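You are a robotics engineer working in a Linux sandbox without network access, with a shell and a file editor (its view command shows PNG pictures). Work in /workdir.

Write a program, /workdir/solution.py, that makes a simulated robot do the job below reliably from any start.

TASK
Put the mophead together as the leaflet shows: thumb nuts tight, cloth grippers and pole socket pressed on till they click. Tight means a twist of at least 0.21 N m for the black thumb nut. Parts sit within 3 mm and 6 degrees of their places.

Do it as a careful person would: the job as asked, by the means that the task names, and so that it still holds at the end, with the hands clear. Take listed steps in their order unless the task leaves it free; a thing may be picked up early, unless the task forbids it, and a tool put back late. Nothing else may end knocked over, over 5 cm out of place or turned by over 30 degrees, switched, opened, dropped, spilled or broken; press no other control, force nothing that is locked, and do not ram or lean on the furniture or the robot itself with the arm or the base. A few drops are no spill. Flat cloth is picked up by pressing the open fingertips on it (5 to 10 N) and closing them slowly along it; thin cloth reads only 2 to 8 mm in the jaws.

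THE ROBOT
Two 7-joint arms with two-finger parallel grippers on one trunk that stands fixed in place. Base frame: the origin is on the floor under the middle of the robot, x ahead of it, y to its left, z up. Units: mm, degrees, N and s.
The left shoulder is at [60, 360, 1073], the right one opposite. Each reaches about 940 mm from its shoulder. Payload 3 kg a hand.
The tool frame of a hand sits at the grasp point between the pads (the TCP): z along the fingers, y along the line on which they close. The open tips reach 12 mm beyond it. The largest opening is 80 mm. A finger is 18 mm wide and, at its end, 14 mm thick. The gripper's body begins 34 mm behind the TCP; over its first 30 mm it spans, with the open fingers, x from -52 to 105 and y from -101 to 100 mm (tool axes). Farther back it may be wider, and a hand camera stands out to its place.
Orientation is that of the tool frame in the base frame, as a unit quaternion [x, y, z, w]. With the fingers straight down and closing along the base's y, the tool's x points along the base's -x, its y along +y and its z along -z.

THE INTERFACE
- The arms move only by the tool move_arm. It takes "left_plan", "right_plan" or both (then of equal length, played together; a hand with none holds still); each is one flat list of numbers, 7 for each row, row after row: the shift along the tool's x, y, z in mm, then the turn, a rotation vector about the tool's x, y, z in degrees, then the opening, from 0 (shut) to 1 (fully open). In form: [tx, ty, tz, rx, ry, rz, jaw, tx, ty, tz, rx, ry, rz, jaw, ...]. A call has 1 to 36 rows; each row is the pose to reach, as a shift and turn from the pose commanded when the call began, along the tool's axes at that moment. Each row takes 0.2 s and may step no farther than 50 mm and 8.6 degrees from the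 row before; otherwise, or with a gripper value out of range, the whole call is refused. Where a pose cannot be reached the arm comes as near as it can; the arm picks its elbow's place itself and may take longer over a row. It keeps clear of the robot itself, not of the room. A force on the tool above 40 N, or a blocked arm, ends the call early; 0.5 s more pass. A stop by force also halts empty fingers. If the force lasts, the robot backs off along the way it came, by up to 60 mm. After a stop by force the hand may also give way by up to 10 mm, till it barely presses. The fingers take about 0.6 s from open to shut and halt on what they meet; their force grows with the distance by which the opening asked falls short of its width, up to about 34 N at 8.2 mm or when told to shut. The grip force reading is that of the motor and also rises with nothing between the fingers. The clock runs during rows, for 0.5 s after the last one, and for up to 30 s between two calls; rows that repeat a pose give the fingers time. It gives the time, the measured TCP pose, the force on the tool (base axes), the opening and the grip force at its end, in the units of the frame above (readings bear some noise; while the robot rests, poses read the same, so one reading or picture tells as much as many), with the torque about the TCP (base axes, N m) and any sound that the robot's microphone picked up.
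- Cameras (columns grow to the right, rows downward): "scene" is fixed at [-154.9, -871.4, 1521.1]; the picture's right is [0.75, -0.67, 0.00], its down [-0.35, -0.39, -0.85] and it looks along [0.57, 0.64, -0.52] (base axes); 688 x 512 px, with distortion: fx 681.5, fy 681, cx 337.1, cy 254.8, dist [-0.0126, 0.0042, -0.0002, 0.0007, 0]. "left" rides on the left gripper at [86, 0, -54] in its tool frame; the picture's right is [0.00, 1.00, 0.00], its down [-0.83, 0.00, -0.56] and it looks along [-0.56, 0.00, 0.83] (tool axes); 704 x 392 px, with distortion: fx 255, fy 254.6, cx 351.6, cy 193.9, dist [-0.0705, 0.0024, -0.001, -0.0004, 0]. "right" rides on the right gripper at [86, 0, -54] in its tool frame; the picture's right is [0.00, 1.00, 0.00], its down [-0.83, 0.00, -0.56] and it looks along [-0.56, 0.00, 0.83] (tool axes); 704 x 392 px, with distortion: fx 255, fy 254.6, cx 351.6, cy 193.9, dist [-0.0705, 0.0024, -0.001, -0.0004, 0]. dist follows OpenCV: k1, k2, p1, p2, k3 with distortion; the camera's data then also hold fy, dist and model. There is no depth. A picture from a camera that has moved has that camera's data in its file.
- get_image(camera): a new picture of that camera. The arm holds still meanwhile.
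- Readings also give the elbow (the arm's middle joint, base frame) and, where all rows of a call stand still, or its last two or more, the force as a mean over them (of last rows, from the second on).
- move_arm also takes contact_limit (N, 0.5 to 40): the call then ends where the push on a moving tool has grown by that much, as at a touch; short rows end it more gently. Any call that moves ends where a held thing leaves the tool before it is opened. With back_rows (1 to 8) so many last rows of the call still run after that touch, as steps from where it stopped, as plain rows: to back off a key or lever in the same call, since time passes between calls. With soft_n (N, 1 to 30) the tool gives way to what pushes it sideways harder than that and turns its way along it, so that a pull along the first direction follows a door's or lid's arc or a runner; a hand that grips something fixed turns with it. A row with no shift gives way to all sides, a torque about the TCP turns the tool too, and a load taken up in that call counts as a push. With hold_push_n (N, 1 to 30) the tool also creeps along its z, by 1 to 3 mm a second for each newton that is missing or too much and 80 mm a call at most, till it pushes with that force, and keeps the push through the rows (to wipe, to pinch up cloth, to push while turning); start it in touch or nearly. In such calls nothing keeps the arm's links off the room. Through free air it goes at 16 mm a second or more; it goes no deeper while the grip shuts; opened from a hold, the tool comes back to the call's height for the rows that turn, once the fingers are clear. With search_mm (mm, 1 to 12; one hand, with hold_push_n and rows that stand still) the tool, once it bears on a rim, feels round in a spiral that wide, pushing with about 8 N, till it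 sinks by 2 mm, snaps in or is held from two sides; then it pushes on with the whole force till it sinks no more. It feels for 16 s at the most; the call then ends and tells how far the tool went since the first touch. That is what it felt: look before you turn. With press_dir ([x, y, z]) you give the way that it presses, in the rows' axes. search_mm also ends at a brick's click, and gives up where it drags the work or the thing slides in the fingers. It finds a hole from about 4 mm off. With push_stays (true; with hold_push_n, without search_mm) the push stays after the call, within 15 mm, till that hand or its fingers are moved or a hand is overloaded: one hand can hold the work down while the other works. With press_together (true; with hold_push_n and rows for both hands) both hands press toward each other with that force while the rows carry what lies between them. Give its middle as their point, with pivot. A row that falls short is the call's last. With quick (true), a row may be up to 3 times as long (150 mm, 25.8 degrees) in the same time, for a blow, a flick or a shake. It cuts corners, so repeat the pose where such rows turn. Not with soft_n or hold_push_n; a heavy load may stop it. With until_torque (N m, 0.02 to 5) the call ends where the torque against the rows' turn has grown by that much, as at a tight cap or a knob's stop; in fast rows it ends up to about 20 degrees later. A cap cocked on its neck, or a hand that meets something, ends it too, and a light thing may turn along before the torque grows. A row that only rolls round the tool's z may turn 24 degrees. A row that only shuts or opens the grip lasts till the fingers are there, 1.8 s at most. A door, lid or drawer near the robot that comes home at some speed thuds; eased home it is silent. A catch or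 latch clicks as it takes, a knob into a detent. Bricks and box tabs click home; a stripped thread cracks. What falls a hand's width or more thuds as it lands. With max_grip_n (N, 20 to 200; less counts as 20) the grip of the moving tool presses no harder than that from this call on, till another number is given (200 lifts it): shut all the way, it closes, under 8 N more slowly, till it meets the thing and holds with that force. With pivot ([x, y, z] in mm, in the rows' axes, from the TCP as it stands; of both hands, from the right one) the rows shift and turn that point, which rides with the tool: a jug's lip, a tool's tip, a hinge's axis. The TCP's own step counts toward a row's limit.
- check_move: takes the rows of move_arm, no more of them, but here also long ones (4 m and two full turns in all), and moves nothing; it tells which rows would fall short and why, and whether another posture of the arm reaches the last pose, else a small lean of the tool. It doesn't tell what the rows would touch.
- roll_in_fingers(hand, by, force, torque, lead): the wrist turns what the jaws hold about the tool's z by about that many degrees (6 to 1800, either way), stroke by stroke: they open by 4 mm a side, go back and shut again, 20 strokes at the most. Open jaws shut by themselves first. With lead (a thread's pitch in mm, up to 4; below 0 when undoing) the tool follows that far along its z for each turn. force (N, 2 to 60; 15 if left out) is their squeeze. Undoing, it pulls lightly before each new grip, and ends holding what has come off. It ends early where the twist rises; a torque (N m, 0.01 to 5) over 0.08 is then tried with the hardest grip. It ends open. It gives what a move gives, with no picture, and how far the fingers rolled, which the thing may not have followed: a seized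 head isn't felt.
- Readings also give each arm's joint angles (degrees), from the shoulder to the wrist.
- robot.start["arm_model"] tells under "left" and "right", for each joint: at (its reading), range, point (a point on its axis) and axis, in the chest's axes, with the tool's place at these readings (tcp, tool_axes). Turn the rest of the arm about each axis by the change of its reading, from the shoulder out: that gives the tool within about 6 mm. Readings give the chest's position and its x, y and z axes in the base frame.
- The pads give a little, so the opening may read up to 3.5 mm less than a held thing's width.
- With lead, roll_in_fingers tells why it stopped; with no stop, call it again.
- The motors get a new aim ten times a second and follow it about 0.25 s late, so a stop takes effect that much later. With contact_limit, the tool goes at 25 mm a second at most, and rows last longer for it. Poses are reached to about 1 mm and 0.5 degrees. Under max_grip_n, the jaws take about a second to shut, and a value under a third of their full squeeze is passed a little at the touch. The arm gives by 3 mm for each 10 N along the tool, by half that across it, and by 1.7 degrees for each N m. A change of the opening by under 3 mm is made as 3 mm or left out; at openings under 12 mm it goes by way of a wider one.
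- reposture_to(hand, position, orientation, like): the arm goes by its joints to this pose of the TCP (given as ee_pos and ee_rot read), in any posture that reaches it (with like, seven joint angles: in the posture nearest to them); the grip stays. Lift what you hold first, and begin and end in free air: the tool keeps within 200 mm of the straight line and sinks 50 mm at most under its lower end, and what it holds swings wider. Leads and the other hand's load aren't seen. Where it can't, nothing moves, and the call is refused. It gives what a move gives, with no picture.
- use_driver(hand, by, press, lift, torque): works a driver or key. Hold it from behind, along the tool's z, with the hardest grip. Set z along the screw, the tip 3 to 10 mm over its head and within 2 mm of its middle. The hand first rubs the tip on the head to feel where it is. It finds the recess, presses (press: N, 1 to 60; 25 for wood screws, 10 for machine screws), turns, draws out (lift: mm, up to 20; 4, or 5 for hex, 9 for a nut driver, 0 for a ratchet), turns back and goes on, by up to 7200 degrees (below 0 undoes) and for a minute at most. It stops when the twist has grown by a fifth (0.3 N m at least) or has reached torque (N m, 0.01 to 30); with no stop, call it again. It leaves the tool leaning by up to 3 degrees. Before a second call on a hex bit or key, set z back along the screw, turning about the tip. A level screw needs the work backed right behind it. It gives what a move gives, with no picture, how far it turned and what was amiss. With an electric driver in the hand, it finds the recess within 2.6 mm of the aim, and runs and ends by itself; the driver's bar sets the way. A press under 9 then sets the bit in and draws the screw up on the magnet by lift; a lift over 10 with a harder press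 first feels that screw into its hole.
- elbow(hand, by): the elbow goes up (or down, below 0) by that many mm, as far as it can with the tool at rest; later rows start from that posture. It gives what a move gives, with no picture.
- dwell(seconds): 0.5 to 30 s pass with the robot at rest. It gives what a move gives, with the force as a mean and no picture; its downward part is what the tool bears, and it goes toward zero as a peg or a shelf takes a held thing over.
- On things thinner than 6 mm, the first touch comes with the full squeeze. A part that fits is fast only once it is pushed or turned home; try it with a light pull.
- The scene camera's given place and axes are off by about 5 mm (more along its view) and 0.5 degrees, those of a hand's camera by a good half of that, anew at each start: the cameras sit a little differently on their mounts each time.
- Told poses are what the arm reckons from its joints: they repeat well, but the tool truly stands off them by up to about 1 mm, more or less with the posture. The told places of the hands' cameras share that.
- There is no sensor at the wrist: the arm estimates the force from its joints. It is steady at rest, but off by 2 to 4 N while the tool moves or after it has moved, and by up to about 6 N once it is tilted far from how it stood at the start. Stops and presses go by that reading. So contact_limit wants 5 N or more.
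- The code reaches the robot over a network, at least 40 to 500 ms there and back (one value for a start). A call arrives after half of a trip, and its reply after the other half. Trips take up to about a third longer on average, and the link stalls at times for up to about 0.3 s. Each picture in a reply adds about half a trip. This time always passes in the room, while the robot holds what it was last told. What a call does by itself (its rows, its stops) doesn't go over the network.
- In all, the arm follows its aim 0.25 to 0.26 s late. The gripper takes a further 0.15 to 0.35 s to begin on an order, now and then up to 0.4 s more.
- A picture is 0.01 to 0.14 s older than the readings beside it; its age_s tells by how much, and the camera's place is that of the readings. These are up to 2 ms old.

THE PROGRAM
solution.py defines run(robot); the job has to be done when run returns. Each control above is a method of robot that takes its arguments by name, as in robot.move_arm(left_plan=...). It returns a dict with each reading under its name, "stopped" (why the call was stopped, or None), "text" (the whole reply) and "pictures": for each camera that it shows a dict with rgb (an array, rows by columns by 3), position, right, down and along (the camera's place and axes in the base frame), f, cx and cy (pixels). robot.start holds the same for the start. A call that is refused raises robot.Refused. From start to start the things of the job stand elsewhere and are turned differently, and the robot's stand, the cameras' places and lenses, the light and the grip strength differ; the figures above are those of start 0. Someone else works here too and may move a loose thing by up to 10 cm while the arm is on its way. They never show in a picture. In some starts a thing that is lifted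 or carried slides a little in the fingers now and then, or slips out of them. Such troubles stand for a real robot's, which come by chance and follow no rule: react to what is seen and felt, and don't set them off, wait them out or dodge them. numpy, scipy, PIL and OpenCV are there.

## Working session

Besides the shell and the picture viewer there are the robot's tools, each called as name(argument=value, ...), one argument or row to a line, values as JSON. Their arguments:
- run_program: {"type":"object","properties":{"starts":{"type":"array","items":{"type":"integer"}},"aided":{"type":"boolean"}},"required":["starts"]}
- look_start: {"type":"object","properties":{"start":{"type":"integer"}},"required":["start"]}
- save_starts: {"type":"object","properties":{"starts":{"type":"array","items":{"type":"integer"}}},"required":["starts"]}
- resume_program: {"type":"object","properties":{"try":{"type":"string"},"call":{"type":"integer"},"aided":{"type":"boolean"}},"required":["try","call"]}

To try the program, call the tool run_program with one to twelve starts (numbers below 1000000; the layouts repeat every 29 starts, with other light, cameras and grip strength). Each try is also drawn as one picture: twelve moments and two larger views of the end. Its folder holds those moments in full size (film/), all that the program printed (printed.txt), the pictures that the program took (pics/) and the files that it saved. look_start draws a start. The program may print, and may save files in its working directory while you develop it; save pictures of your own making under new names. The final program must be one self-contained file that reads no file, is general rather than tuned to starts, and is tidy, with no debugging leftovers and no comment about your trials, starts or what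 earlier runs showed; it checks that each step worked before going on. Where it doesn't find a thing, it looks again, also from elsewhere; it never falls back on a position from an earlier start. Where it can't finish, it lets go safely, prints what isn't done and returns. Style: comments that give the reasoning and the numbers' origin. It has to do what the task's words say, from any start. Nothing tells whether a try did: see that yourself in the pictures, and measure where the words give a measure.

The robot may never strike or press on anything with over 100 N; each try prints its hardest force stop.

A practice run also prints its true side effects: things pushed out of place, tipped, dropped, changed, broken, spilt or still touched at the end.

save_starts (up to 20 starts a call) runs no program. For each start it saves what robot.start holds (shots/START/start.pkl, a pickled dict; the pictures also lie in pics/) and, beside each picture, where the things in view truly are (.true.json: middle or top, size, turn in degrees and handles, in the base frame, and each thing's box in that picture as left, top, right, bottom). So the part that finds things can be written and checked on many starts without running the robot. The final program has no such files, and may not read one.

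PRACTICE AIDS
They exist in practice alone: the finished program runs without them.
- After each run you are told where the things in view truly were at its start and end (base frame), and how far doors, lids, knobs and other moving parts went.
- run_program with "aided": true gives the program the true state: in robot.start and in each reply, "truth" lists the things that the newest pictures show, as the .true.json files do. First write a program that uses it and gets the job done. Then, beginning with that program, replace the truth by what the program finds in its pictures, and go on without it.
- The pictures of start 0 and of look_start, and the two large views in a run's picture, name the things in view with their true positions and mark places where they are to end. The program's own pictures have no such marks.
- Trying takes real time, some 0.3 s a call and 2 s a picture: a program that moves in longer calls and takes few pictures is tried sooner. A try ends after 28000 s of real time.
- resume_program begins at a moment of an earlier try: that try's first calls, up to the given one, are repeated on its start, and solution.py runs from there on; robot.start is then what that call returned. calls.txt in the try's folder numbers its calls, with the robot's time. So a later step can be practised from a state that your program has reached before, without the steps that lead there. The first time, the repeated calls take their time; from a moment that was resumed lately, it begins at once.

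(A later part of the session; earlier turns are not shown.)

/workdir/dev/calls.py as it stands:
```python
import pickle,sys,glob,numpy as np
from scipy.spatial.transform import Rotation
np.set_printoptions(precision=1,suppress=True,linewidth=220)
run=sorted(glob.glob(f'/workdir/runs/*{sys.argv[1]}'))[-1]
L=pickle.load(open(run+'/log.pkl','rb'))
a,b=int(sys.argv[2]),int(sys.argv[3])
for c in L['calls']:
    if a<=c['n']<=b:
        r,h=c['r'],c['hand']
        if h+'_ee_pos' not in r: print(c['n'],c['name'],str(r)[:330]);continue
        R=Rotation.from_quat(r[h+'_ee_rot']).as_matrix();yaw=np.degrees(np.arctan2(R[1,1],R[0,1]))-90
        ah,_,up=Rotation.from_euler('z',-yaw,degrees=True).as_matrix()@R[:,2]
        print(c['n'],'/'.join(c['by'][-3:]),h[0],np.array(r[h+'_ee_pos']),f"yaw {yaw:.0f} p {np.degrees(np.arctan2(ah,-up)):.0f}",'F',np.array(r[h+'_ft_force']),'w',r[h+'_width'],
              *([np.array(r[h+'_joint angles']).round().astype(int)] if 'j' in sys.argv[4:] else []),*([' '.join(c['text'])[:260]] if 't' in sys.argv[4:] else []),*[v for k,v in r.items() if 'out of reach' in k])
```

run_program(
  starts=[1,2,13,14,15,18],
  aided=true,
)

```text
start 1: the program ran to its end; ended at 1642 s after 864 calls; force stops 3, the hardest at 71 N; side effects: none; picture: runs/025_start1/film.png
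truly, at the start (base frame, mm): mop frame middle [483.0, 62.0, 764.0], turned -91.0 degrees; swivel post middle [384.0, 273.0, 768.0], turned -180.0 degrees; keeper plate middle [370.0, 102.0, 756.0], turned -91.0 degrees; yellow marker ring middle [443.0, -141.0, 746.0], turned 48.0 degrees; pole socket middle [589.0, 54.0, 754.0], turned -35.0 degrees; black thumb nut middle [359.0, -28.0, 746.0], turned 118.0 degrees; black thumb nut middle [276.0, 142.0, 746.0], turned 90.0 degrees; cloth gripper middle [484.0, 337.0, 748.0], turned 62.0 degrees; cloth gripper middle [596.0, 251.0, 748.0], turned 77.0 degrees; cloth gripper middle [293.0, -126.0, 748.0], turned -12.0 degrees; cloth gripper middle [580.0, -28.0, 748.0], turned -84.0 degrees; new filter middle [550.0, 390.0, 770.0], turned -90.0 degrees; wooden rest middle [370.0, 102.0, 746.0], turned -91.0 degrees; vacuum motor unit middle [630.0, 500.0, 808.0], turned -90.0 degrees; scrap tray middle [660.0, 355.0, 755.0], turned -90.0 degrees; mophead leaflet middle [744.0, 65.0, 873.0], turned -89.0 degrees
truly, at the end (base frame, mm): mop frame middle [482.0, 61.0, 764.0], turned -92.0 degrees; keeper plate middle [482.0, 61.0, 773.0], turned -92.0 degrees; yellow marker ring middle [482.0, 61.0, 783.0], turned 73.0 degrees; pole socket middle [483.0, 61.0, 825.0], turned -81.0 degrees; black thumb nut middle [484.0, 109.0, 783.0], turned 141.0 degrees; black thumb nut middle [480.0, 13.0, 783.0], turned 68.0 degrees; cloth gripper middle [460.0, 165.0, 756.0], turned 120.0 degrees; cloth gripper middle [512.0, 163.0, 756.0], turned 15.0 degrees; cloth gripper middle [452.0, -41.0, 756.0], turned 51.0 degrees; cloth gripper middle [504.0, -43.0, 756.0], turned -13.0 degrees; vacuum motor unit middle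 [630.0, 500.0, 808.0], turned -90.0 degrees; new filter middle [550.0, 390.0, 770.0], turned -90.0 degrees; clogged filter middle [700.0, 590.0, 770.0], turned -90.0 degrees; scrap tray middle [660.0, 355.0, 755.0], turned -90.0 degrees
[54] Looking again: the left hand was stopped on its way: stopped in row 3 (left hand): the force on the tool passed its limit at 42 N (the readings are from after the stop); the commanded pose is now the measured one.
[93] Looking again: the left hand was stopped on its way: stopped in row 3 (left hand): the force on the tool passed its limit at 69 N (the readings are from after the stop); the commanded pose is now the measured one.
[131] Looking again: the left hand was stopped on its way: stopped in row 3 (left hand): the force on the tool passed its limit at 71 N (the readings are from after the stop); the commanded pose is now the measured one.
[551] Looking again: no loose nut is to be seen.
[864] The mophead is put together.
END calls 864 time 1641.6 cpu 209 looks 163

start 2: the program ran to its end; ended at 1113 s after 589 calls; force stops 0; side effects: none; picture: runs/025_start2/film.png
truly, at the start (base frame, mm): mop frame middle [524.0, 119.0, 764.0], turned -93.0 degrees; swivel post middle [527.0, 361.0, 768.0], turned 91.0 degrees; keeper plate middle [410.0, 102.0, 756.0], turned -96.0 degrees; yellow marker ring middle [364.0, -59.0, 746.0], turned -105.0 degrees; pole socket middle [333.0, 36.0, 754.0], turned -101.0 degrees; black thumb nut middle [399.0, 269.0, 746.0], turned -119.0 degrees; black thumb nut middle [330.0, -112.0, 746.0], turned 120.0 degrees; cloth gripper middle [343.0, 197.0, 748.0], turned 39.0 degrees; cloth gripper middle [648.0, 243.0, 748.0], turned -67.0 degrees; cloth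 gripper middle [578.0, 350.0, 748.0], turned 28.0 degrees; cloth gripper middle [510.0, -75.0, 748.0], turned 133.0 degrees; mophead leaflet middle [802.0, 82.0, 873.0], turned -91.0 degrees; new filter middle [600.0, 440.0, 770.0], turned -90.0 degrees; vacuum motor unit middle [680.0, 550.0, 808.0], turned -90.0 degrees; scrap tray middle [710.0, 405.0, 755.0], turned -90.0 degrees; crevice nozzle middle [830.0, 370.0, 762.0], turned -90.0 degrees
truly, at the end (base frame, mm): mop frame middle [525.0, 120.0, 764.0], turned -94.0 degrees; keeper plate middle [526.0, 119.0, 773.0], turned -94.0 degrees; yellow marker ring middle [526.0, 119.0, 783.0], turned -78.0 degrees; pole socket middle [526.0, 119.0, 825.0], turned 71.0 degrees; black thumb nut middle [522.0, 72.0, 783.0], turned -128.0 degrees; black thumb nut middle [528.0, 167.0, 783.0], turned 157.0 degrees; cloth gripper middle [492.0, 19.0, 756.0], turned -25.0 degrees; cloth gripper middle [558.0, 221.0, 756.0], turned -145.0 degrees; cloth gripper middle [506.0, 224.0, 756.0], turned -65.0 degrees; cloth gripper middle [544.0, 15.0, 756.0], turned 114.0 degrees; new filter middle [600.0, 440.0, 770.0], turned -90.0 degrees; vacuum motor unit middle [680.0, 550.0, 808.0], turned -90.0 degrees; scrap tray middle [710.0, 405.0, 755.0], turned -90.0 degrees
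[36] Looking again: the jaws closed to 0.0 mm where the cloth gripper was.
[589] The mophead is put together.
END calls 589 time 1113.3 cpu 59 looks 87

start 13: the program ran to its end; ended at 1355 s after 762 calls; force stops 0; side effects: none; picture: runs/025_start13/film.png
truly, at the start (base frame, mm): mop frame middle [454.0, -113.0, 764.0], turned -93.0 degrees; swivel post middle [617.0, 68.0, 768.0], turned 150.0 degrees; keeper plate middle [348.0, -85.0, 756.0], turned -88.0 degrees; yellow marker ring middle [606.0, -241.0, 746.0], turned -111.0 degrees; pole socket middle [528.0, -314.0, 754.0], turned 86.0 degrees; black thumb nut middle [500.0, 201.0, 746.0], turned 115.0 degrees; black thumb nut middle [286.0, -218.0, 746.0], turned -121.0 degrees; cloth gripper middle [504.0, 65.0, 748.0], turned 119.0 degrees; cloth gripper middle [564.0, -76.0, 748.0], turned -75.0 degrees; cloth gripper middle [319.0, 18.0, 748.0], turned 88.0 degrees; cloth gripper middle [292.0, -73.0, 748.0], turned 173.0 degrees; new filter middle [550.0, 240.0, 770.0], turned -90.0 degrees; scrap tray middle [660.0, 205.0, 755.0], turned -90.0 degrees; mophead leaflet middle [770.0, -120.0, 873.0], turned -88.0 degrees; wooden rest middle [348.0, -85.0, 746.0], turned -88.0 degrees; crevice nozzle middle [780.0, 170.0, 762.0], turned -90.0 degrees
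truly, at the end (base frame, mm): mop frame middle [454.0, -112.0, 764.0], turned -90.0 degrees; swivel post middle [454.0, -111.0, 783.0], turned -90.0 degrees; keeper plate middle [454.0, -112.0, 773.0], turned -91.0 degrees; yellow marker ring middle [455.0, -111.0, 783.0], turned -66.0 degrees; pole socket middle [455.0, -111.0, 825.0], turned 130.0 degrees; black thumb nut middle [454.0, -64.0, 783.0], turned -176.0 degrees; black thumb nut middle [454.0, -160.0, 783.0], turned -37.0 degrees; cloth gripper middle [480.0, -9.0, 756.0], turned 149.0 degrees; cloth gripper middle [480.0, -215.0, 756.0], turned -59.0 degrees; cloth gripper middle [428.0, -9.0, 756.0], turned 102.0 degrees; cloth gripper middle [428.0, -215.0, 756.0], turned 36.0 degrees; vacuum motor unit middle [630.0, 350.0, 808.0], turned -90.0 degrees; clogged filter middle [700.0, 440.0, 770.0], turned -90.0 degrees; new filter middle [550.0, 240.0, 770.0], turned -90.0 degrees; peg board middle [710.0, 555.0, 765.0], turned -90.0 degrees
[73] Looking again: the cloth gripper slipped out of the right hand.
[160] Looking again: no hand can get at the cloth gripper.
[204] Looking again: the cloth gripper is not where it was seen.
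[673] Looking again: the socket slipped out of the right hand.
[762] The mophead is put together.
END calls 762 time 1355.0 cpu 133 looks 123

start 14: the program ran to its end; ended at 1037 s after 584 calls; force stops 0; side effects: none; picture: runs/025_start14/film.png
truly, at the start (base frame, mm): mop frame middle [487.0, 25.0, 764.0], turned -85.0 degrees; swivel post middle [382.0, 237.0, 768.0], turned -40.0 degrees; keeper plate middle [378.0, -25.0, 756.0], turned -94.0 degrees; yellow marker ring middle [494.0, -158.0, 746.0], turned -156.0 degrees; pole socket middle [329.0, 132.0, 754.0], turned 47.0 degrees; black thumb nut middle [270.0, 45.0, 746.0], turned -24.0 degrees; black thumb nut middle [588.0, 6.0, 746.0], turned 126.0 degrees; cloth gripper middle [447.0, 226.0, 748.0], turned -104.0 degrees; cloth gripper middle [295.0, -10.0, 748.0], turned 10.0 degrees; cloth gripper middle [280.0, -155.0, 748.0], turned 38.0 degrees; cloth gripper middle [374.0, -135.0, 748.0], turned 71.0 degrees; new filter middle [550.0, 340.0, 770.0], turned -90.0 degrees; scrap tray middle [660.0, 305.0, 755.0], turned -90.0 degrees; vacuum motor unit middle [630.0, 450.0, 808.0], turned -90.0 degrees; crevice nozzle middle [780.0, 270.0, 762.0], turned -90.0 degrees; foam sleeve middle [780.0, 340.0, 762.0], turned -90.0 degrees
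truly, at the end (base frame, mm): mop frame middle [488.0, 23.0, 764.0], turned -85.0 degrees; swivel post middle [488.0, 24.0, 783.0], turned -85.0 degrees; keeper plate middle [487.0, 23.0, 773.0], turned -85.0 degrees; yellow marker ring middle [488.0, 24.0, 783.0], turned -150.0 degrees; pole socket middle [488.0, 24.0, 825.0], turned -70.0 degrees; black thumb nut middle [484.0, 71.0, 783.0], turned 6.0 degrees; black thumb nut middle [492.0, -24.0, 783.0], turned -174.0 degrees; cloth gripper middle [505.0, 128.0, 756.0], turned -129.0 degrees; cloth gripper middle [470.0, -81.0, 756.0], turned -45.0 degrees; cloth gripper middle [453.0, 124.0, 756.0], turned 117.0 degrees; cloth gripper middle [522.0, -77.0, 756.0], turned 75.0 degrees; vacuum motor unit middle [630.0, 450.0, 808.0], turned -90.0 degrees; new filter middle [550.0, 340.0, 770.0], turned -90.0 degrees; clogged filter middle [700.0, 540.0, 770.0], turned -90.0 degrees; scrap tray middle [660.0, 305.0, 755.0], turned -90.0 degrees; peg board middle [710.0, 655.0, 765.0], turned -90.0 degrees
[584] The mophead is put together.
END calls 584 time 1036.4 cpu 42 looks 82

start 15: the program ran to its end; ended at 1107 s after 634 calls; force stops 1, the hardest at 40 N; side effects: none; picture: runs/025_start15/film.png
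truly, at the start (base frame, mm): mop frame middle [490.0, -45.0, 764.0], turned -90.0 degrees; swivel post middle [323.0, 66.0, 768.0], turned -75.0 degrees; keeper plate middle [363.0, -129.0, 756.0], turned -79.0 degrees; yellow marker ring middle [590.0, 67.0, 746.0], turned 86.0 degrees; pole socket middle [397.0, 5.0, 754.0], turned 70.0 degrees; black thumb nut middle [581.0, 153.0, 746.0], turned 155.0 degrees; black thumb nut middle [584.0, -53.0, 746.0], turned 140.0 degrees; cloth gripper middle [503.0, 215.0, 748.0], turned -155.0 degrees; cloth gripper middle [386.0, 116.0, 748.0], turned -37.0 degrees; cloth gripper middle [405.0, -253.0, 748.0], turned -32.0 degrees; cloth gripper middle [588.0, -174.0, 748.0], turned 131.0 degrees; new filter middle [550.0, 290.0, 770.0], turned -90.0 degrees; vacuum motor unit middle [630.0, 400.0, 808.0], turned -90.0 degrees; scrap tray middle [660.0, 255.0, 755.0], turned -90.0 degrees; crevice nozzle middle [780.0, 220.0, 762.0], turned -90.0 degrees; foam sleeve middle [780.0, 290.0, 762.0], turned -90.0 degrees
truly, at the end (base frame, mm): mop frame middle [488.0, -45.0, 764.0], turned -91.0 degrees; keeper plate middle [488.0, -44.0, 773.0], turned -91.0 degrees; yellow marker ring middle [489.0, -45.0, 783.0], turned -21.0 degrees; pole socket middle [489.0, -44.0, 825.0], turned -54.0 degrees; black thumb nut middle [487.0, -93.0, 783.0], turned 74.0 degrees; black thumb nut middle [489.0, 3.0, 783.0], turned -167.0 degrees; cloth gripper middle [517.0, 58.0, 756.0], turned -141.0 degrees; cloth gripper middle [465.0, 59.0, 756.0], turned 21.0 degrees; cloth gripper middle [460.0, -147.0, 756.0], turned -48.0 degrees; cloth gripper middle [512.0, -148.0, 756.0], turned -171.0 degrees; dosing cup middle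 [555.0, 595.0, 768.0], turned -90.0 degrees; vacuum motor unit middle [630.0, 400.0, 808.0], turned -90.0 degrees; new filter middle [550.0, 290.0, 770.0], turned -90.0 degrees; clogged filter middle [700.0, 490.0, 770.0], turned -90.0 degrees; peg board middle [710.0, 605.0, 765.0], turned -90.0 degrees
[568] Looking again: the socket is not where it was seen.
[634] The mophead is put together.
END calls 634 time 1107.1 cpu 50 looks 91

start 18: the program ran to its end; ended at 1106 s after 587 calls; force stops 0; side effects: none; picture: runs/025_start18/film.png
truly, at the start (base frame, mm): mop frame middle [540.0, 5.0, 764.0], turned -90.0 degrees; swivel post middle [618.0, 222.0, 768.0], turned 51.0 degrees; keeper plate middle [413.0, 81.0, 756.0], turned -127.0 degrees; yellow marker ring middle [347.0, -134.0, 746.0], turned -161.0 degrees; pole socket middle [643.0, -75.0, 754.0], turned 117.0 degrees; black thumb nut middle [348.0, -47.0, 746.0], turned -104.0 degrees; black thumb nut middle [553.0, 201.0, 746.0], turned 112.0 degrees; cloth gripper middle [633.0, 110.0, 748.0], turned -24.0 degrees; cloth gripper middle [471.0, 285.0, 748.0], turned 99.0 degrees; cloth gripper middle [450.0, 207.0, 748.0], turned 54.0 degrees; cloth gripper middle [416.0, -91.0, 748.0], turned 150.0 degrees; new filter middle [600.0, 340.0, 770.0], turned -90.0 degrees; wooden rest middle [413.0, 81.0, 746.0], turned -127.0 degrees; vacuum motor unit middle [680.0, 450.0, 808.0], turned -90.0 degrees; scrap tray middle [710.0, 305.0, 755.0], turned -90.0 degrees; mophead leaflet middle [793.0, 4.0, 873.0], turned -92.0 degrees
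truly, at the end (base frame, mm): mop frame middle [535.0, 13.0, 764.0], turned -92.0 degrees; swivel post middle [536.0, 13.0, 783.0], turned -92.0 degrees; keeper plate middle [535.0, 12.0, 773.0], turned -92.0 degrees; yellow marker ring middle [536.0, 12.0, 783.0], turned -103.0 degrees; pole socket middle [536.0, 13.0, 825.0], turned -47.0 degrees; black thumb nut middle [534.0, -35.0, 783.0], turned -134.0 degrees; black thumb nut middle [537.0, 60.0, 783.0], turned 80.0 degrees; cloth gripper middle [506.0, -90.0, 756.0], turned -129.0 degrees; cloth gripper middle [513.0, 116.0, 756.0], turned 113.0 degrees; cloth gripper middle [565.0, 115.0, 756.0], turned 36.0 degrees; cloth gripper middle [558.0, -91.0, 756.0], turned 133.0 degrees; dosing cup middle [605.0, 645.0, 768.0], turned -90.0 degrees; vacuum motor unit middle [680.0, 450.0, 808.0], turned -90.0 degrees; new filter middle [600.0, 340.0, 770.0], turned -90.0 degrees; clogged filter middle [750.0, 540.0, 770.0], turned -90.0 degrees
[587] The mophead is put together.
END calls 587 time 1106.2 cpu 44 looks 84
```

```bash
cd /workdir; cp -r src src_025; f=runs/025_start1/notes.txt; grep "FALLEN\|PRINT\|PLAN\|stopped why" $f | sed 's/ t=[0-9]*//; s/kind=//; s/cloth gripper/cg/' | cut -c1-190 | head -48; python dev/calls.py 025_start1 29 56 j | cut -c1-170
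```

```text
[40] FALLEN cg looks=[14, 15, 16] spot=[579.8 -27.2 755.5] score=0.92 at=[579.5 -27.7 748. ] tilt=0.00 true=([580.0, -28.0, 748.0], 0)
[50] FALLEN cg looks=[17, 18, 19] spot=[ 293.1 -124.3  756. ] score=0.94 at=[ 293.4 -125.8  748. ] tilt=0.00 true=([293.0, -126.0, 748.0], 0)
[54] stopped why=stopped in row 3 (left hand): the force on the tool passed its limit at 42 N (the readings are from after the stop); the commanded pose is now the mea by=['survey', 'search'
[54] PRINT text=('Looking again: the left hand was stopped on its way: stopped in row 3 (left hand): the force on the tool passed its limit at 42 N (the readings are from after the stop); th
[79] FALLEN cg looks=[26, 27, 28] spot=[580.1 -26.1 755.4] score=0.83 at=[579.9 -27.1 748. ] tilt=0.00 true=([580.0, -28.0, 748.0], 0)
[89] FALLEN cg looks=[29, 30, 31] spot=[ 293.1 -126.5  759.1] score=0.88 at=[ 292.6 -126.2  748. ] tilt=0.00 true=([293.0, -126.0, 748.0], 0)
[93] stopped why=stopped in row 3 (left hand): the force on the tool passed its limit at 69 N (the readings are from after the stop); the commanded pose is now the mea by=['survey', 'search'
[93] PRINT text=('Looking again: the left hand was stopped on its way: stopped in row 3 (left hand): the force on the tool passed its limit at 69 N (the readings are from after the stop); th
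[118] FALLEN cg looks=[38, 39, 40] spot=[580.  -26.2 755.4] score=0.85 at=[579.8 -27.1 748. ] tilt=0.00 true=([580.0, -28.0, 748.0], 0)
[128] FALLEN cg looks=[41, 42, 43] spot=[ 293.  -126.6  759.4] score=0.95 at=[ 292.2 -126.2  748. ] tilt=0.00 true=([293.0, -126.0, 748.0], 0)
[131] stopped why=stopped in row 3 (left hand): the force on the tool passed its limit at 71 N (the readings are from after the stop); the commanded pose is now the mea by=['survey', 'search
[131] PRINT text=('Looking again: the left hand was stopped on its way: stopped in row 3 (left hand): the force on the tool passed its limit at 71 N (the readings are from after the stop); t
[158] FALLEN cg looks=[50, 51, 52] spot=[578.4 -26.9 756.3] score=0.98 at=[579.8 -28.  748. ] tilt=0.00 true=([580.0, -28.0, 748.0], 0)
[168] FALLEN cg looks=[53, 54, 55] spot=[ 292.9 -126.7  759.7] score=0.96 at=[ 291.7 -126.4  748. ] tilt=0.00 true=([293.0, -126.0, 748.0], 0)
[178] FALLEN nut looks=[56, 57, 58] spot=[275.7 139.9 753.7] score=0.93 at=[275.6 141.3 746. ] tilt=0.00 true=([276.0, 142.0, 746.0], 0)
[186] FALLEN nut looks=[59, 60] spot=[246.8  84.5 780.2] score=0.25 at=[249.9  78.9 789.1] tilt=107.89 true=([276.0, 142.0, 746.0], 0)
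[186] FALLEN nut looks=[59, 60] spot=[315.2  87.  788.7] score=0.01 at=[309.2  70.5 787.6] tilt=77.86 true=([276.0, 142.0, 746.0], 0)
[199] FALLEN nut looks=[61, 62, 63] spot=[241.3 166.7 785.2] score=0.17 at=[236.8 163.8 787. ] tilt=90.00 true=([276.0, 142.0, 746.0], 0)
[199] FALLEN nut looks=[61, 62, 63] spot=[319.4 102.3 788.9] score=0.12 at=[323.5 105.8 786.4] tilt=57.43 true=([276.0, 142.0, 746.0], 0)
[209] FALLEN nut looks=[64, 65, 66] spot=[247.5 109.5 782.1] score=0.14 at=[254.4 114.8 787.4] tilt=114.01 true=([276.0, 142.0, 746.0], 0)
[209] FALLEN nut looks=[64, 65, 66] spot=[242.5 102.9 757. ] score=0.13 at=[233.9 111.3 754.1] tilt=90.00 true=([276.0, 142.0, 746.0], 0)
[222] FALLEN nut looks=[67, 68, 69] spot=[243.  197.3 783.9] score=0.12 at=[233.7 196.5 778.3] tilt=90.00 true=([276.0, 142.0, 746.0], 0)
[222] FALLEN nut looks=[67, 68, 69] spot=[243.  158.1 782.8] score=0.12 at=[234.1 152.6 775.5] tilt=103.03 true=([276.0, 142.0, 746.0], 0)
[224] PLAN cg tilt=0.00 hand=right grasp=[579.8 -28.  760.   17.3   0. ] width=29 next=[510.9 -43.2 768.   89.   -0. ] clearance=19.32
[256] PLAN cg tilt=0.00 hand=left grasp=[ 291.7 -126.4  760.  -108.4    0. ] width=29 next=[452.2 -39.7 768.  -46.6   0. ] clearance=30.00
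[284] PLAN cg tilt=0.00 hand=left grasp=[595.9 250.5 760.    0.    0. ] width=29 next=[508.8 164.7 768.  -60.9   0. ] clearance=18.54
[317] PLAN cg tilt=0.00 hand=left grasp=[ 483.7  335.4  760.  -105.     0. ] width=29 next=[459.5 164.7 768.  -46.2   0. ] clearance=12.86
[350] PLAN post tilt=0.00 hand=left grasp=[383.1 272.  788.    0.2   0. ] width=18 next=[484.   61.3 803.  -91.    0. ] clearance=30.00
[374] PLAN plate tilt=0.00 hand=left grasp=[371.1 125.9 766.8 -90.3   0. ] width=42 next=[483.   85.8 783.8 -91.2   0. ] clearance=12.77
[397] PLAN nut tilt=0.00 hand=right grasp=[275.6 141.3 754.8 106.2   0. ] width=28 next=[481.6  12.7 791.8  88.8  -0. ] clearance=30.00
[551] PRINT text=('Looking again: no loose nut is to be seen.',)
[577] FALLEN nut looks=[120, 121, 122] spot=[394.6 -87.1 790.6] score=0.04 at=[391.4 -90.  794.1] tilt=157.80 true=([359.0, -28.0, 746.0], 0)
[577] FALLEN nut looks=[120, 121, 122] spot=[ 443.5 -141.5  749.9] score=0.05 at=[ 447.6 -144.3  753. ] tilt=101.11 true=([359.0, -28.0, 746.0], 0)
[587] FALLEN nut looks=[123, 124, 125] spot=[ 443.  -140.5  750.2] score=0.02 at=[ 438.1 -146.6  747.8] tilt=161.13 true=([359.0, -28.0, 746.0], 0)
[587] FALLEN nut looks=[123, 124, 125] spot=[ 475.6 -190.8  784.7] score=0.01 at=[ 478.2 -191.2  765.7] tilt=119.61 true=([359.0, -28.0, 746.0], 0)
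[598] FALLEN nut looks=[126, 127, 128] spot=[ 444.1 -141.7  750.7] score=0.03 at=[ 440.3 -144.5  751.7] tilt=76.17 true=([359.0, -28.0, 746.0], 0)
[608] FALLEN nut looks=[129, 130, 131] spot=[ 443.  -141.3  749.8] score=0.01 at=[ 443.9 -132.5  749. ] tilt=31.79 true=([359.0, -28.0, 746.0], 0)
[608] FALLEN nut looks=[129, 130, 131] spot=[ 507.5 -189.4  783.5] score=0.02 at=[ 508.3 -191.7  766.5] tilt=107.55 true=([479.0, 12.0, 783.0], 0)
[618] FALLEN nut looks=[132, 133, 134] spot=[361.2 -29.  750.9] score=0.98 at=[359.2 -28.2 746. ] tilt=0.00 true=([359.0, -28.0, 746.0], 0)
[629] FALLEN ring looks=[135, 136, 137] spot=[ 445.8 -140.7  751.7] score=0.88 at=[ 443.3 -141.5  746. ] tilt=0.00 true=([443.0, -141.0, 746.0], 0)
[631] PLAN nut tilt=0.00 hand=left grasp=[ 359.2  -28.2  754.8 -102.3    0. ] width=28 next=[482.7 109.3 791.8 -77.2  -0. ] clearance=15.63
[778] PLAN ring tilt=0.00 hand=right grasp=[ 443.3 -141.5  754.8   79.6    0. ] width=30 next=[482.8  60.5 791.8  73.4   0. ] clearance=30.00
[802] PLAN socket tilt=90.00 hand=left grasp=[572.3  65.6 756.3 -34.    0. ] width=28 next=None clearance=2.19
[821] PLAN socket tilt=90.00 hand=right grasp=[331.7 163.2 759.4 188.4 -40. ] width=28 next=45 clearance=20.46
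[838] PLAN socket tilt=0.00 hand=right grasp=[320.1 170.2 802.   93.7   0. ] width=28 next=[481.6  61.1 852.   72.9   0. ] clearance=30.00
[864] PRINT text=('The mophead is put together.',)
29 calibrate/travel/go r [503.7  61.6 845.2] yaw -0 p -0 F [ 1.6 -0.3  1. ] w 80.1 [ 35  30   8 113  -7  38  48]
30 get_image {'stopped': None, 'taken': ''}
31 check_move {'stopped': None, 'every row is in reach': ''}
32 search/travel/go r [581.2 -28.  828.7] yaw 30 p 0 F [-0.5  2.4 -0.4] w 80.1 [ 21  33  12 112 -11  36  10]
33 get_image {'stopped': None, 'taken': ''}
34 check_move {'stopped': None, 'every row is in reach': ''}
35 search/travel/go r [581.7 -27.9 828.8] yaw -240 p 0 F [-1.1 -0.3  0.1] w 80.1 [  5  36  28 111 -26  39 -71]
36 get_image {'stopped': None, 'taken': ''}
37 work_with/travel/go r [ 399.2 -520.1 1040. ] yaw -0 p 0 F [1.3 1.1 0.1] w 80.1 [-33 -29   7 152   4  57 -29]
38 check_move {'stopped': None, 'every row is in reach': ''}
39 search/travel/go l [581.4 -28.5 828.2] yaw -120 p -0 F [ 0.7  0.3 -2.2] w 80.1 [ 31  37   6 104  -6  40 -79]
40 get_image {'stopped': None, 'taken': ''}
41 check_move {'stopped': None, 'every row is in reach': ''}
42 search/travel/go l [ 295.4 -126.7  826.8] yaw -120 p -0 F [-0.2  0.4 -0.8] w 80.1 [ 53  23  11 129  -9  28 -50]
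43 get_image {'stopped': None, 'taken': ''}
44 check_move {'stopped': None, 'every row is in reach': ''}
45 search/travel/go l [ 295.9 -127.   827.3] yaw -30 p 0 F [-1.1 -0.4  1.4] w 80.1 [ 69  23  -4 129   4  28  32]
46 get_image {'stopped': None, 'taken': ''}
47 check_move {'stopped': None, 'every row is in reach': ''}
48 search/travel/go l [ 296.4 -126.9  826.9] yaw -120 p 0 F [-0.2  1.4  0.2] w 80.1 [ 52  23  11 129 -10  28 -49]
49 search/travel/go l [ 296.1 -127.3  827.1] yaw -210 p 0 F [-1.   0.6  2.6] w 80.1 [  34   26   28  128  -24   31 -130]
50 get_image {'stopped': None, 'taken': ''}
51 check_move {'stopped': None, 'every row is in reach': ''}
52 search/travel/go l [ 295.7 -127.   886.7] yaw -210 p 0 F [-0.2  1.   1. ] w 80.1 [  30   18   34  129  -17   37 -134]
53 search/travel/go l [623.1 469.  886.9] yaw -60 p 0 F [1.  0.  0.6] w 80.1 [ -5  19  -6 122   4  38 -74]
54 search/travel/go l [624.6 468.3 870.7] yaw -60 p 0 F [-0.3  0.2  3.5] w 79.8 [ -5  21  -6 122   4  36 -74]
55 clear_hands/withdraw/go l [623.3 468.  920.2] yaw -60 p 0 F [-1.5  0.4  0.4] w 80.1 [ -5  16  -6 122   3  42 -73]
56 clear_hands/travel/go l [ 398.6  520.2 1039.3] yaw -0 p 0 F [-2.1 -1.3  1.7] w 80.1 [-15 -29 -10 152  -6  57 -21]
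```

```bash
cd /workdir && f=runs/025_start15/notes.txt; awk -F'[[ ]' '($2>=535 && $2<=600)' $f | grep -v find_parts | cut -c1-200; echo; f=runs/025_start13/notes.txt; grep "FALLEN\|PRINT\|PLAN\|stopped why" $f | sed 's/ t=[0-9]*//; s/kind=//; s/cloth gripper/cg/' | cut -c1-190
```

```text
[536 t=944] torque swept=1.89 of=120.00 nut=-167.00
[544 t=957] follow_frame kind=frame look=70 share=0.92 n=863 at=[488.8 -44.8 740. ] moved=[0.5 0.  0. ] err=[0.8 0.2 0. ]
[544 t=957] inspect kind=nut look=70 share=1.00 n=125 at=[489.7   3.2 782.9] moved=[ 0.1 -0.  -0.1] err=[ 0.7  0.2 -0.1]
[545 t=957] PLAN kind=ring tilt=0.00 hand=left grasp=[590.3  66.5 754.8   0.    0. ] width=30 next=[ 488.8  -44.8  791.8 -105.9    0. ] clearance=20.86
[547 t=962] locate kind=ring look=71 share=0.99 n=125 at=[590.   66.8 746. ] moved=[-0.3  0.3  0. ] err=[ 0.  -0.2  0. ]
[554 t=975] follow_frame kind=frame look=72 share=0.90 n=695 at=[488.5 -44.6 740. ] moved=[-0.3  0.2  0. ] err=[0.5 0.4 0. ]
[554 t=975] follow_load kind=ring look=72 share=0.52 n=145 at=[489.6 -44.5 847.1] moved=[-0.5  0.5  0. ] err=[0.6 1.5 0.1]
[559 t=980] follow_frame kind=frame look=73 share=0.81 n=684 at=[488.6 -44.9 740. ] moved=[ 0.1 -0.3  0. ] err=[0.6 0.1 0. ]
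[559 t=980] follow_load kind=ring look=73 share=0.60 n=145 at=[489.4 -45.1 820.8] moved=[-0.   0.2  0. ] err=[ 1.4  0.9 -0.2]
[560 t=982] touch by=['mount', 'put', 'lower'] hand=left z=813.50 force=[-0.1, 1.0, 0.2] stopped=True w=29.00 went=[]
[561 t=986] touch by=['mount', 'put', 'bear_down'] hand=left z=783.60 force=[0.0, 2.4, 8.2] stopped=False w=29.00 went=[]
[565 t=990] follow_frame kind=frame look=74 share=0.87 n=953 at=[488.4 -44.9 740. ] moved=[-0.2 -0.1  0. ] err=[0.4 0.1 0. ]
[565 t=990] inspect kind=ring look=74 share=1.00 n=78 at=[488.9 -44.9 782.6] moved=[ 0.5  0.  -0.4] err=[-0.1  0.1 -0.4]
[568 t=994] locate kind=socket look=75 share=0.05 n=207 at=[398.3   2.9 754. ] moved=[ 0.8 -1.6  0. ] err=[  1.3 -60.1   0. ]
[568 t=994] PRINT text=('Looking again: the socket is not where it was seen.',)
[586 t=1035] locate kind=socket look=82 share=0.96 n=213 at=[398.5  63.8 754. ] moved=[0.7 0.9 0. ] err=[1.5 0.8 0. ]
[586 t=1035] bore r=10.60
[588 t=1040] PLAN kind=socket tilt=90.00 hand=right grasp=[399.7  67.8 759.5  73.6 -40. ] width=28 next=40 clearance=3.70
[590 t=1044] locate kind=socket look=83 share=1.00 n=127 at=[397.3  63.3 754. ] moved=[-1.2 -0.5  0. ] err=[0.3 0.3 0. ]
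[600 t=1062] touch by=['fetch', 'set_down', 'lower'] hand=right z=777.36 force=[1.8, 1.8, 2.8] stopped=True w=27.00 went=[]

[31] PLAN cg tilt=0.00 hand=right grasp=[563.3 -75.7 760.   45.    0. ] width=29 next=[ 474.7 -217.2  768.    57.2    0. ] clearance=18.46
[64] PLAN cg tilt=0.00 hand=right grasp=[318.6  18.3 760.  105.    0. ] width=29 next=[ 422.7 -214.6  768.    42.1    0. ] clearance=30.00
[73] stopped why=stopped in row 10 (right hand): the held thing left the tool; the commanded pose is now the measured one by=['mount', 'put', 'travel', 'go']
[73] PRINT text=('Looking again: the cg slipped out of the right hand.',)
[98] FALLEN cg looks=[28, 29, 30] spot=[ 368.7 -189.2  753.9] score=0.77 at=[ 369.2 -188.7  746.9] tilt=173.74 true=([369.0, -189.0, 748.0], 180)
[100] PLAN cg tilt=0.00 hand=right grasp=[292.2 -73.3 760.  180.    0. ] width=29 next=[ 423.2 -214.3  768.    42.2    0. ] clearance=22.33
[127] PLAN cg tilt=0.00 hand=right grasp=[503.3  64.9 760.   60.    0. ] width=29 next=[485.7 -11.6 768.   87.    0. ] clearance=17.88
[160] PRINT text=('Looking again: no hand can get at the cg.',)
[185] FALLEN cg looks=[50, 51, 52] spot=[ 368.6 -189.2  753.9] score=0.76 at=[ 369.4 -188.8  747.7] tilt=180.00 true=([369.0, -189.0, 748.0], 180)
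[186] PLAN cg tilt=180.00 hand=left grasp=[ 366.3 -189.7  758.  -163.2  -40. ] width=29 next=30 clearance=3.71
[202] PLAN cg tilt=90.00 hand=left grasp=[ 307.5   44.1  760.  -154.9  -45. ] width=29 next=30 clearance=12.03
[204] PRINT text=('Looking again: the cg is not where it was seen.',)
[220] PLAN cg tilt=0.00 hand=left grasp=[333.7  59.  760.  -90.    0. ] width=29 next=[433.4  -8.4 768.  -47.8   0. ] clearance=30.00
[254] PLAN post tilt=0.00 hand=right grasp=[616.3  67.4 788.   30.2   0. ] width=18 next=[ 453.8 -113.   803.   147.2    0. ] clearance=18.91
[284] PLAN plate tilt=0.00 hand=left grasp=[347.2 -60.1 766.8 -87.9   0. ] width=42 next=[454.4 -86.  783.8 -89.7   0. ] clearance=12.77
[305] PLAN nut tilt=0.00 hand=left grasp=[ 286.4 -217.9  754.8 -150.     0. ] width=28 next=[ 453.1 -159.2  791.8  -60.2    0. ] clearance=30.00
[460] PLAN nut tilt=0.00 hand=right grasp=[498.7 200.  756.8  30.   15. ] width=28 next=[454.3 -65.2 793.8 104.8  15. ] clearance=11.79
[618] PLAN ring tilt=0.00 hand=right grasp=[ 606.2 -240.8  754.8   30.     0. ] width=30 next=[ 453.6 -111.6  791.8   74.7    0. ] clearance=16.46
[648] PLAN socket tilt=90.00 hand=right grasp=[ 527.7 -314.5  756.3   -3.7    0. ] width=70.06 next=None clearance=19.05
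[666] PLAN socket tilt=90.00 hand=right grasp=[ 564.2 -248.   759.4   57.6  -40. ] width=28 next=40 clearance=7.50
[673] stopped why=stopped in row 3 (right hand): the held thing left the tool; the commanded pose is now the measured one by=['mount', 'fetch', 'take', 'go']
[673] PRINT text=('Looking again: the socket slipped out of the right hand.',)
[692] PLAN socket tilt=90.00 hand=right grasp=[ 528.9 -227.6  756.3  -26.2    0. ] width=70.06 next=None clearance=11.19
[712] PLAN socket tilt=90.00 hand=right grasp=[ 562.7 -216.3  759.4   60.5  -40. ] width=28 next=40 clearance=7.41
[728] PLAN socket tilt=0.00 hand=right grasp=[ 559.8 -222.2  802.    60.9    0. ] width=28 next=[ 454.6 -111.5  852.    75.     0. ] clearance=26.03
[762] PRINT text=('The mophead is put together.',)
```

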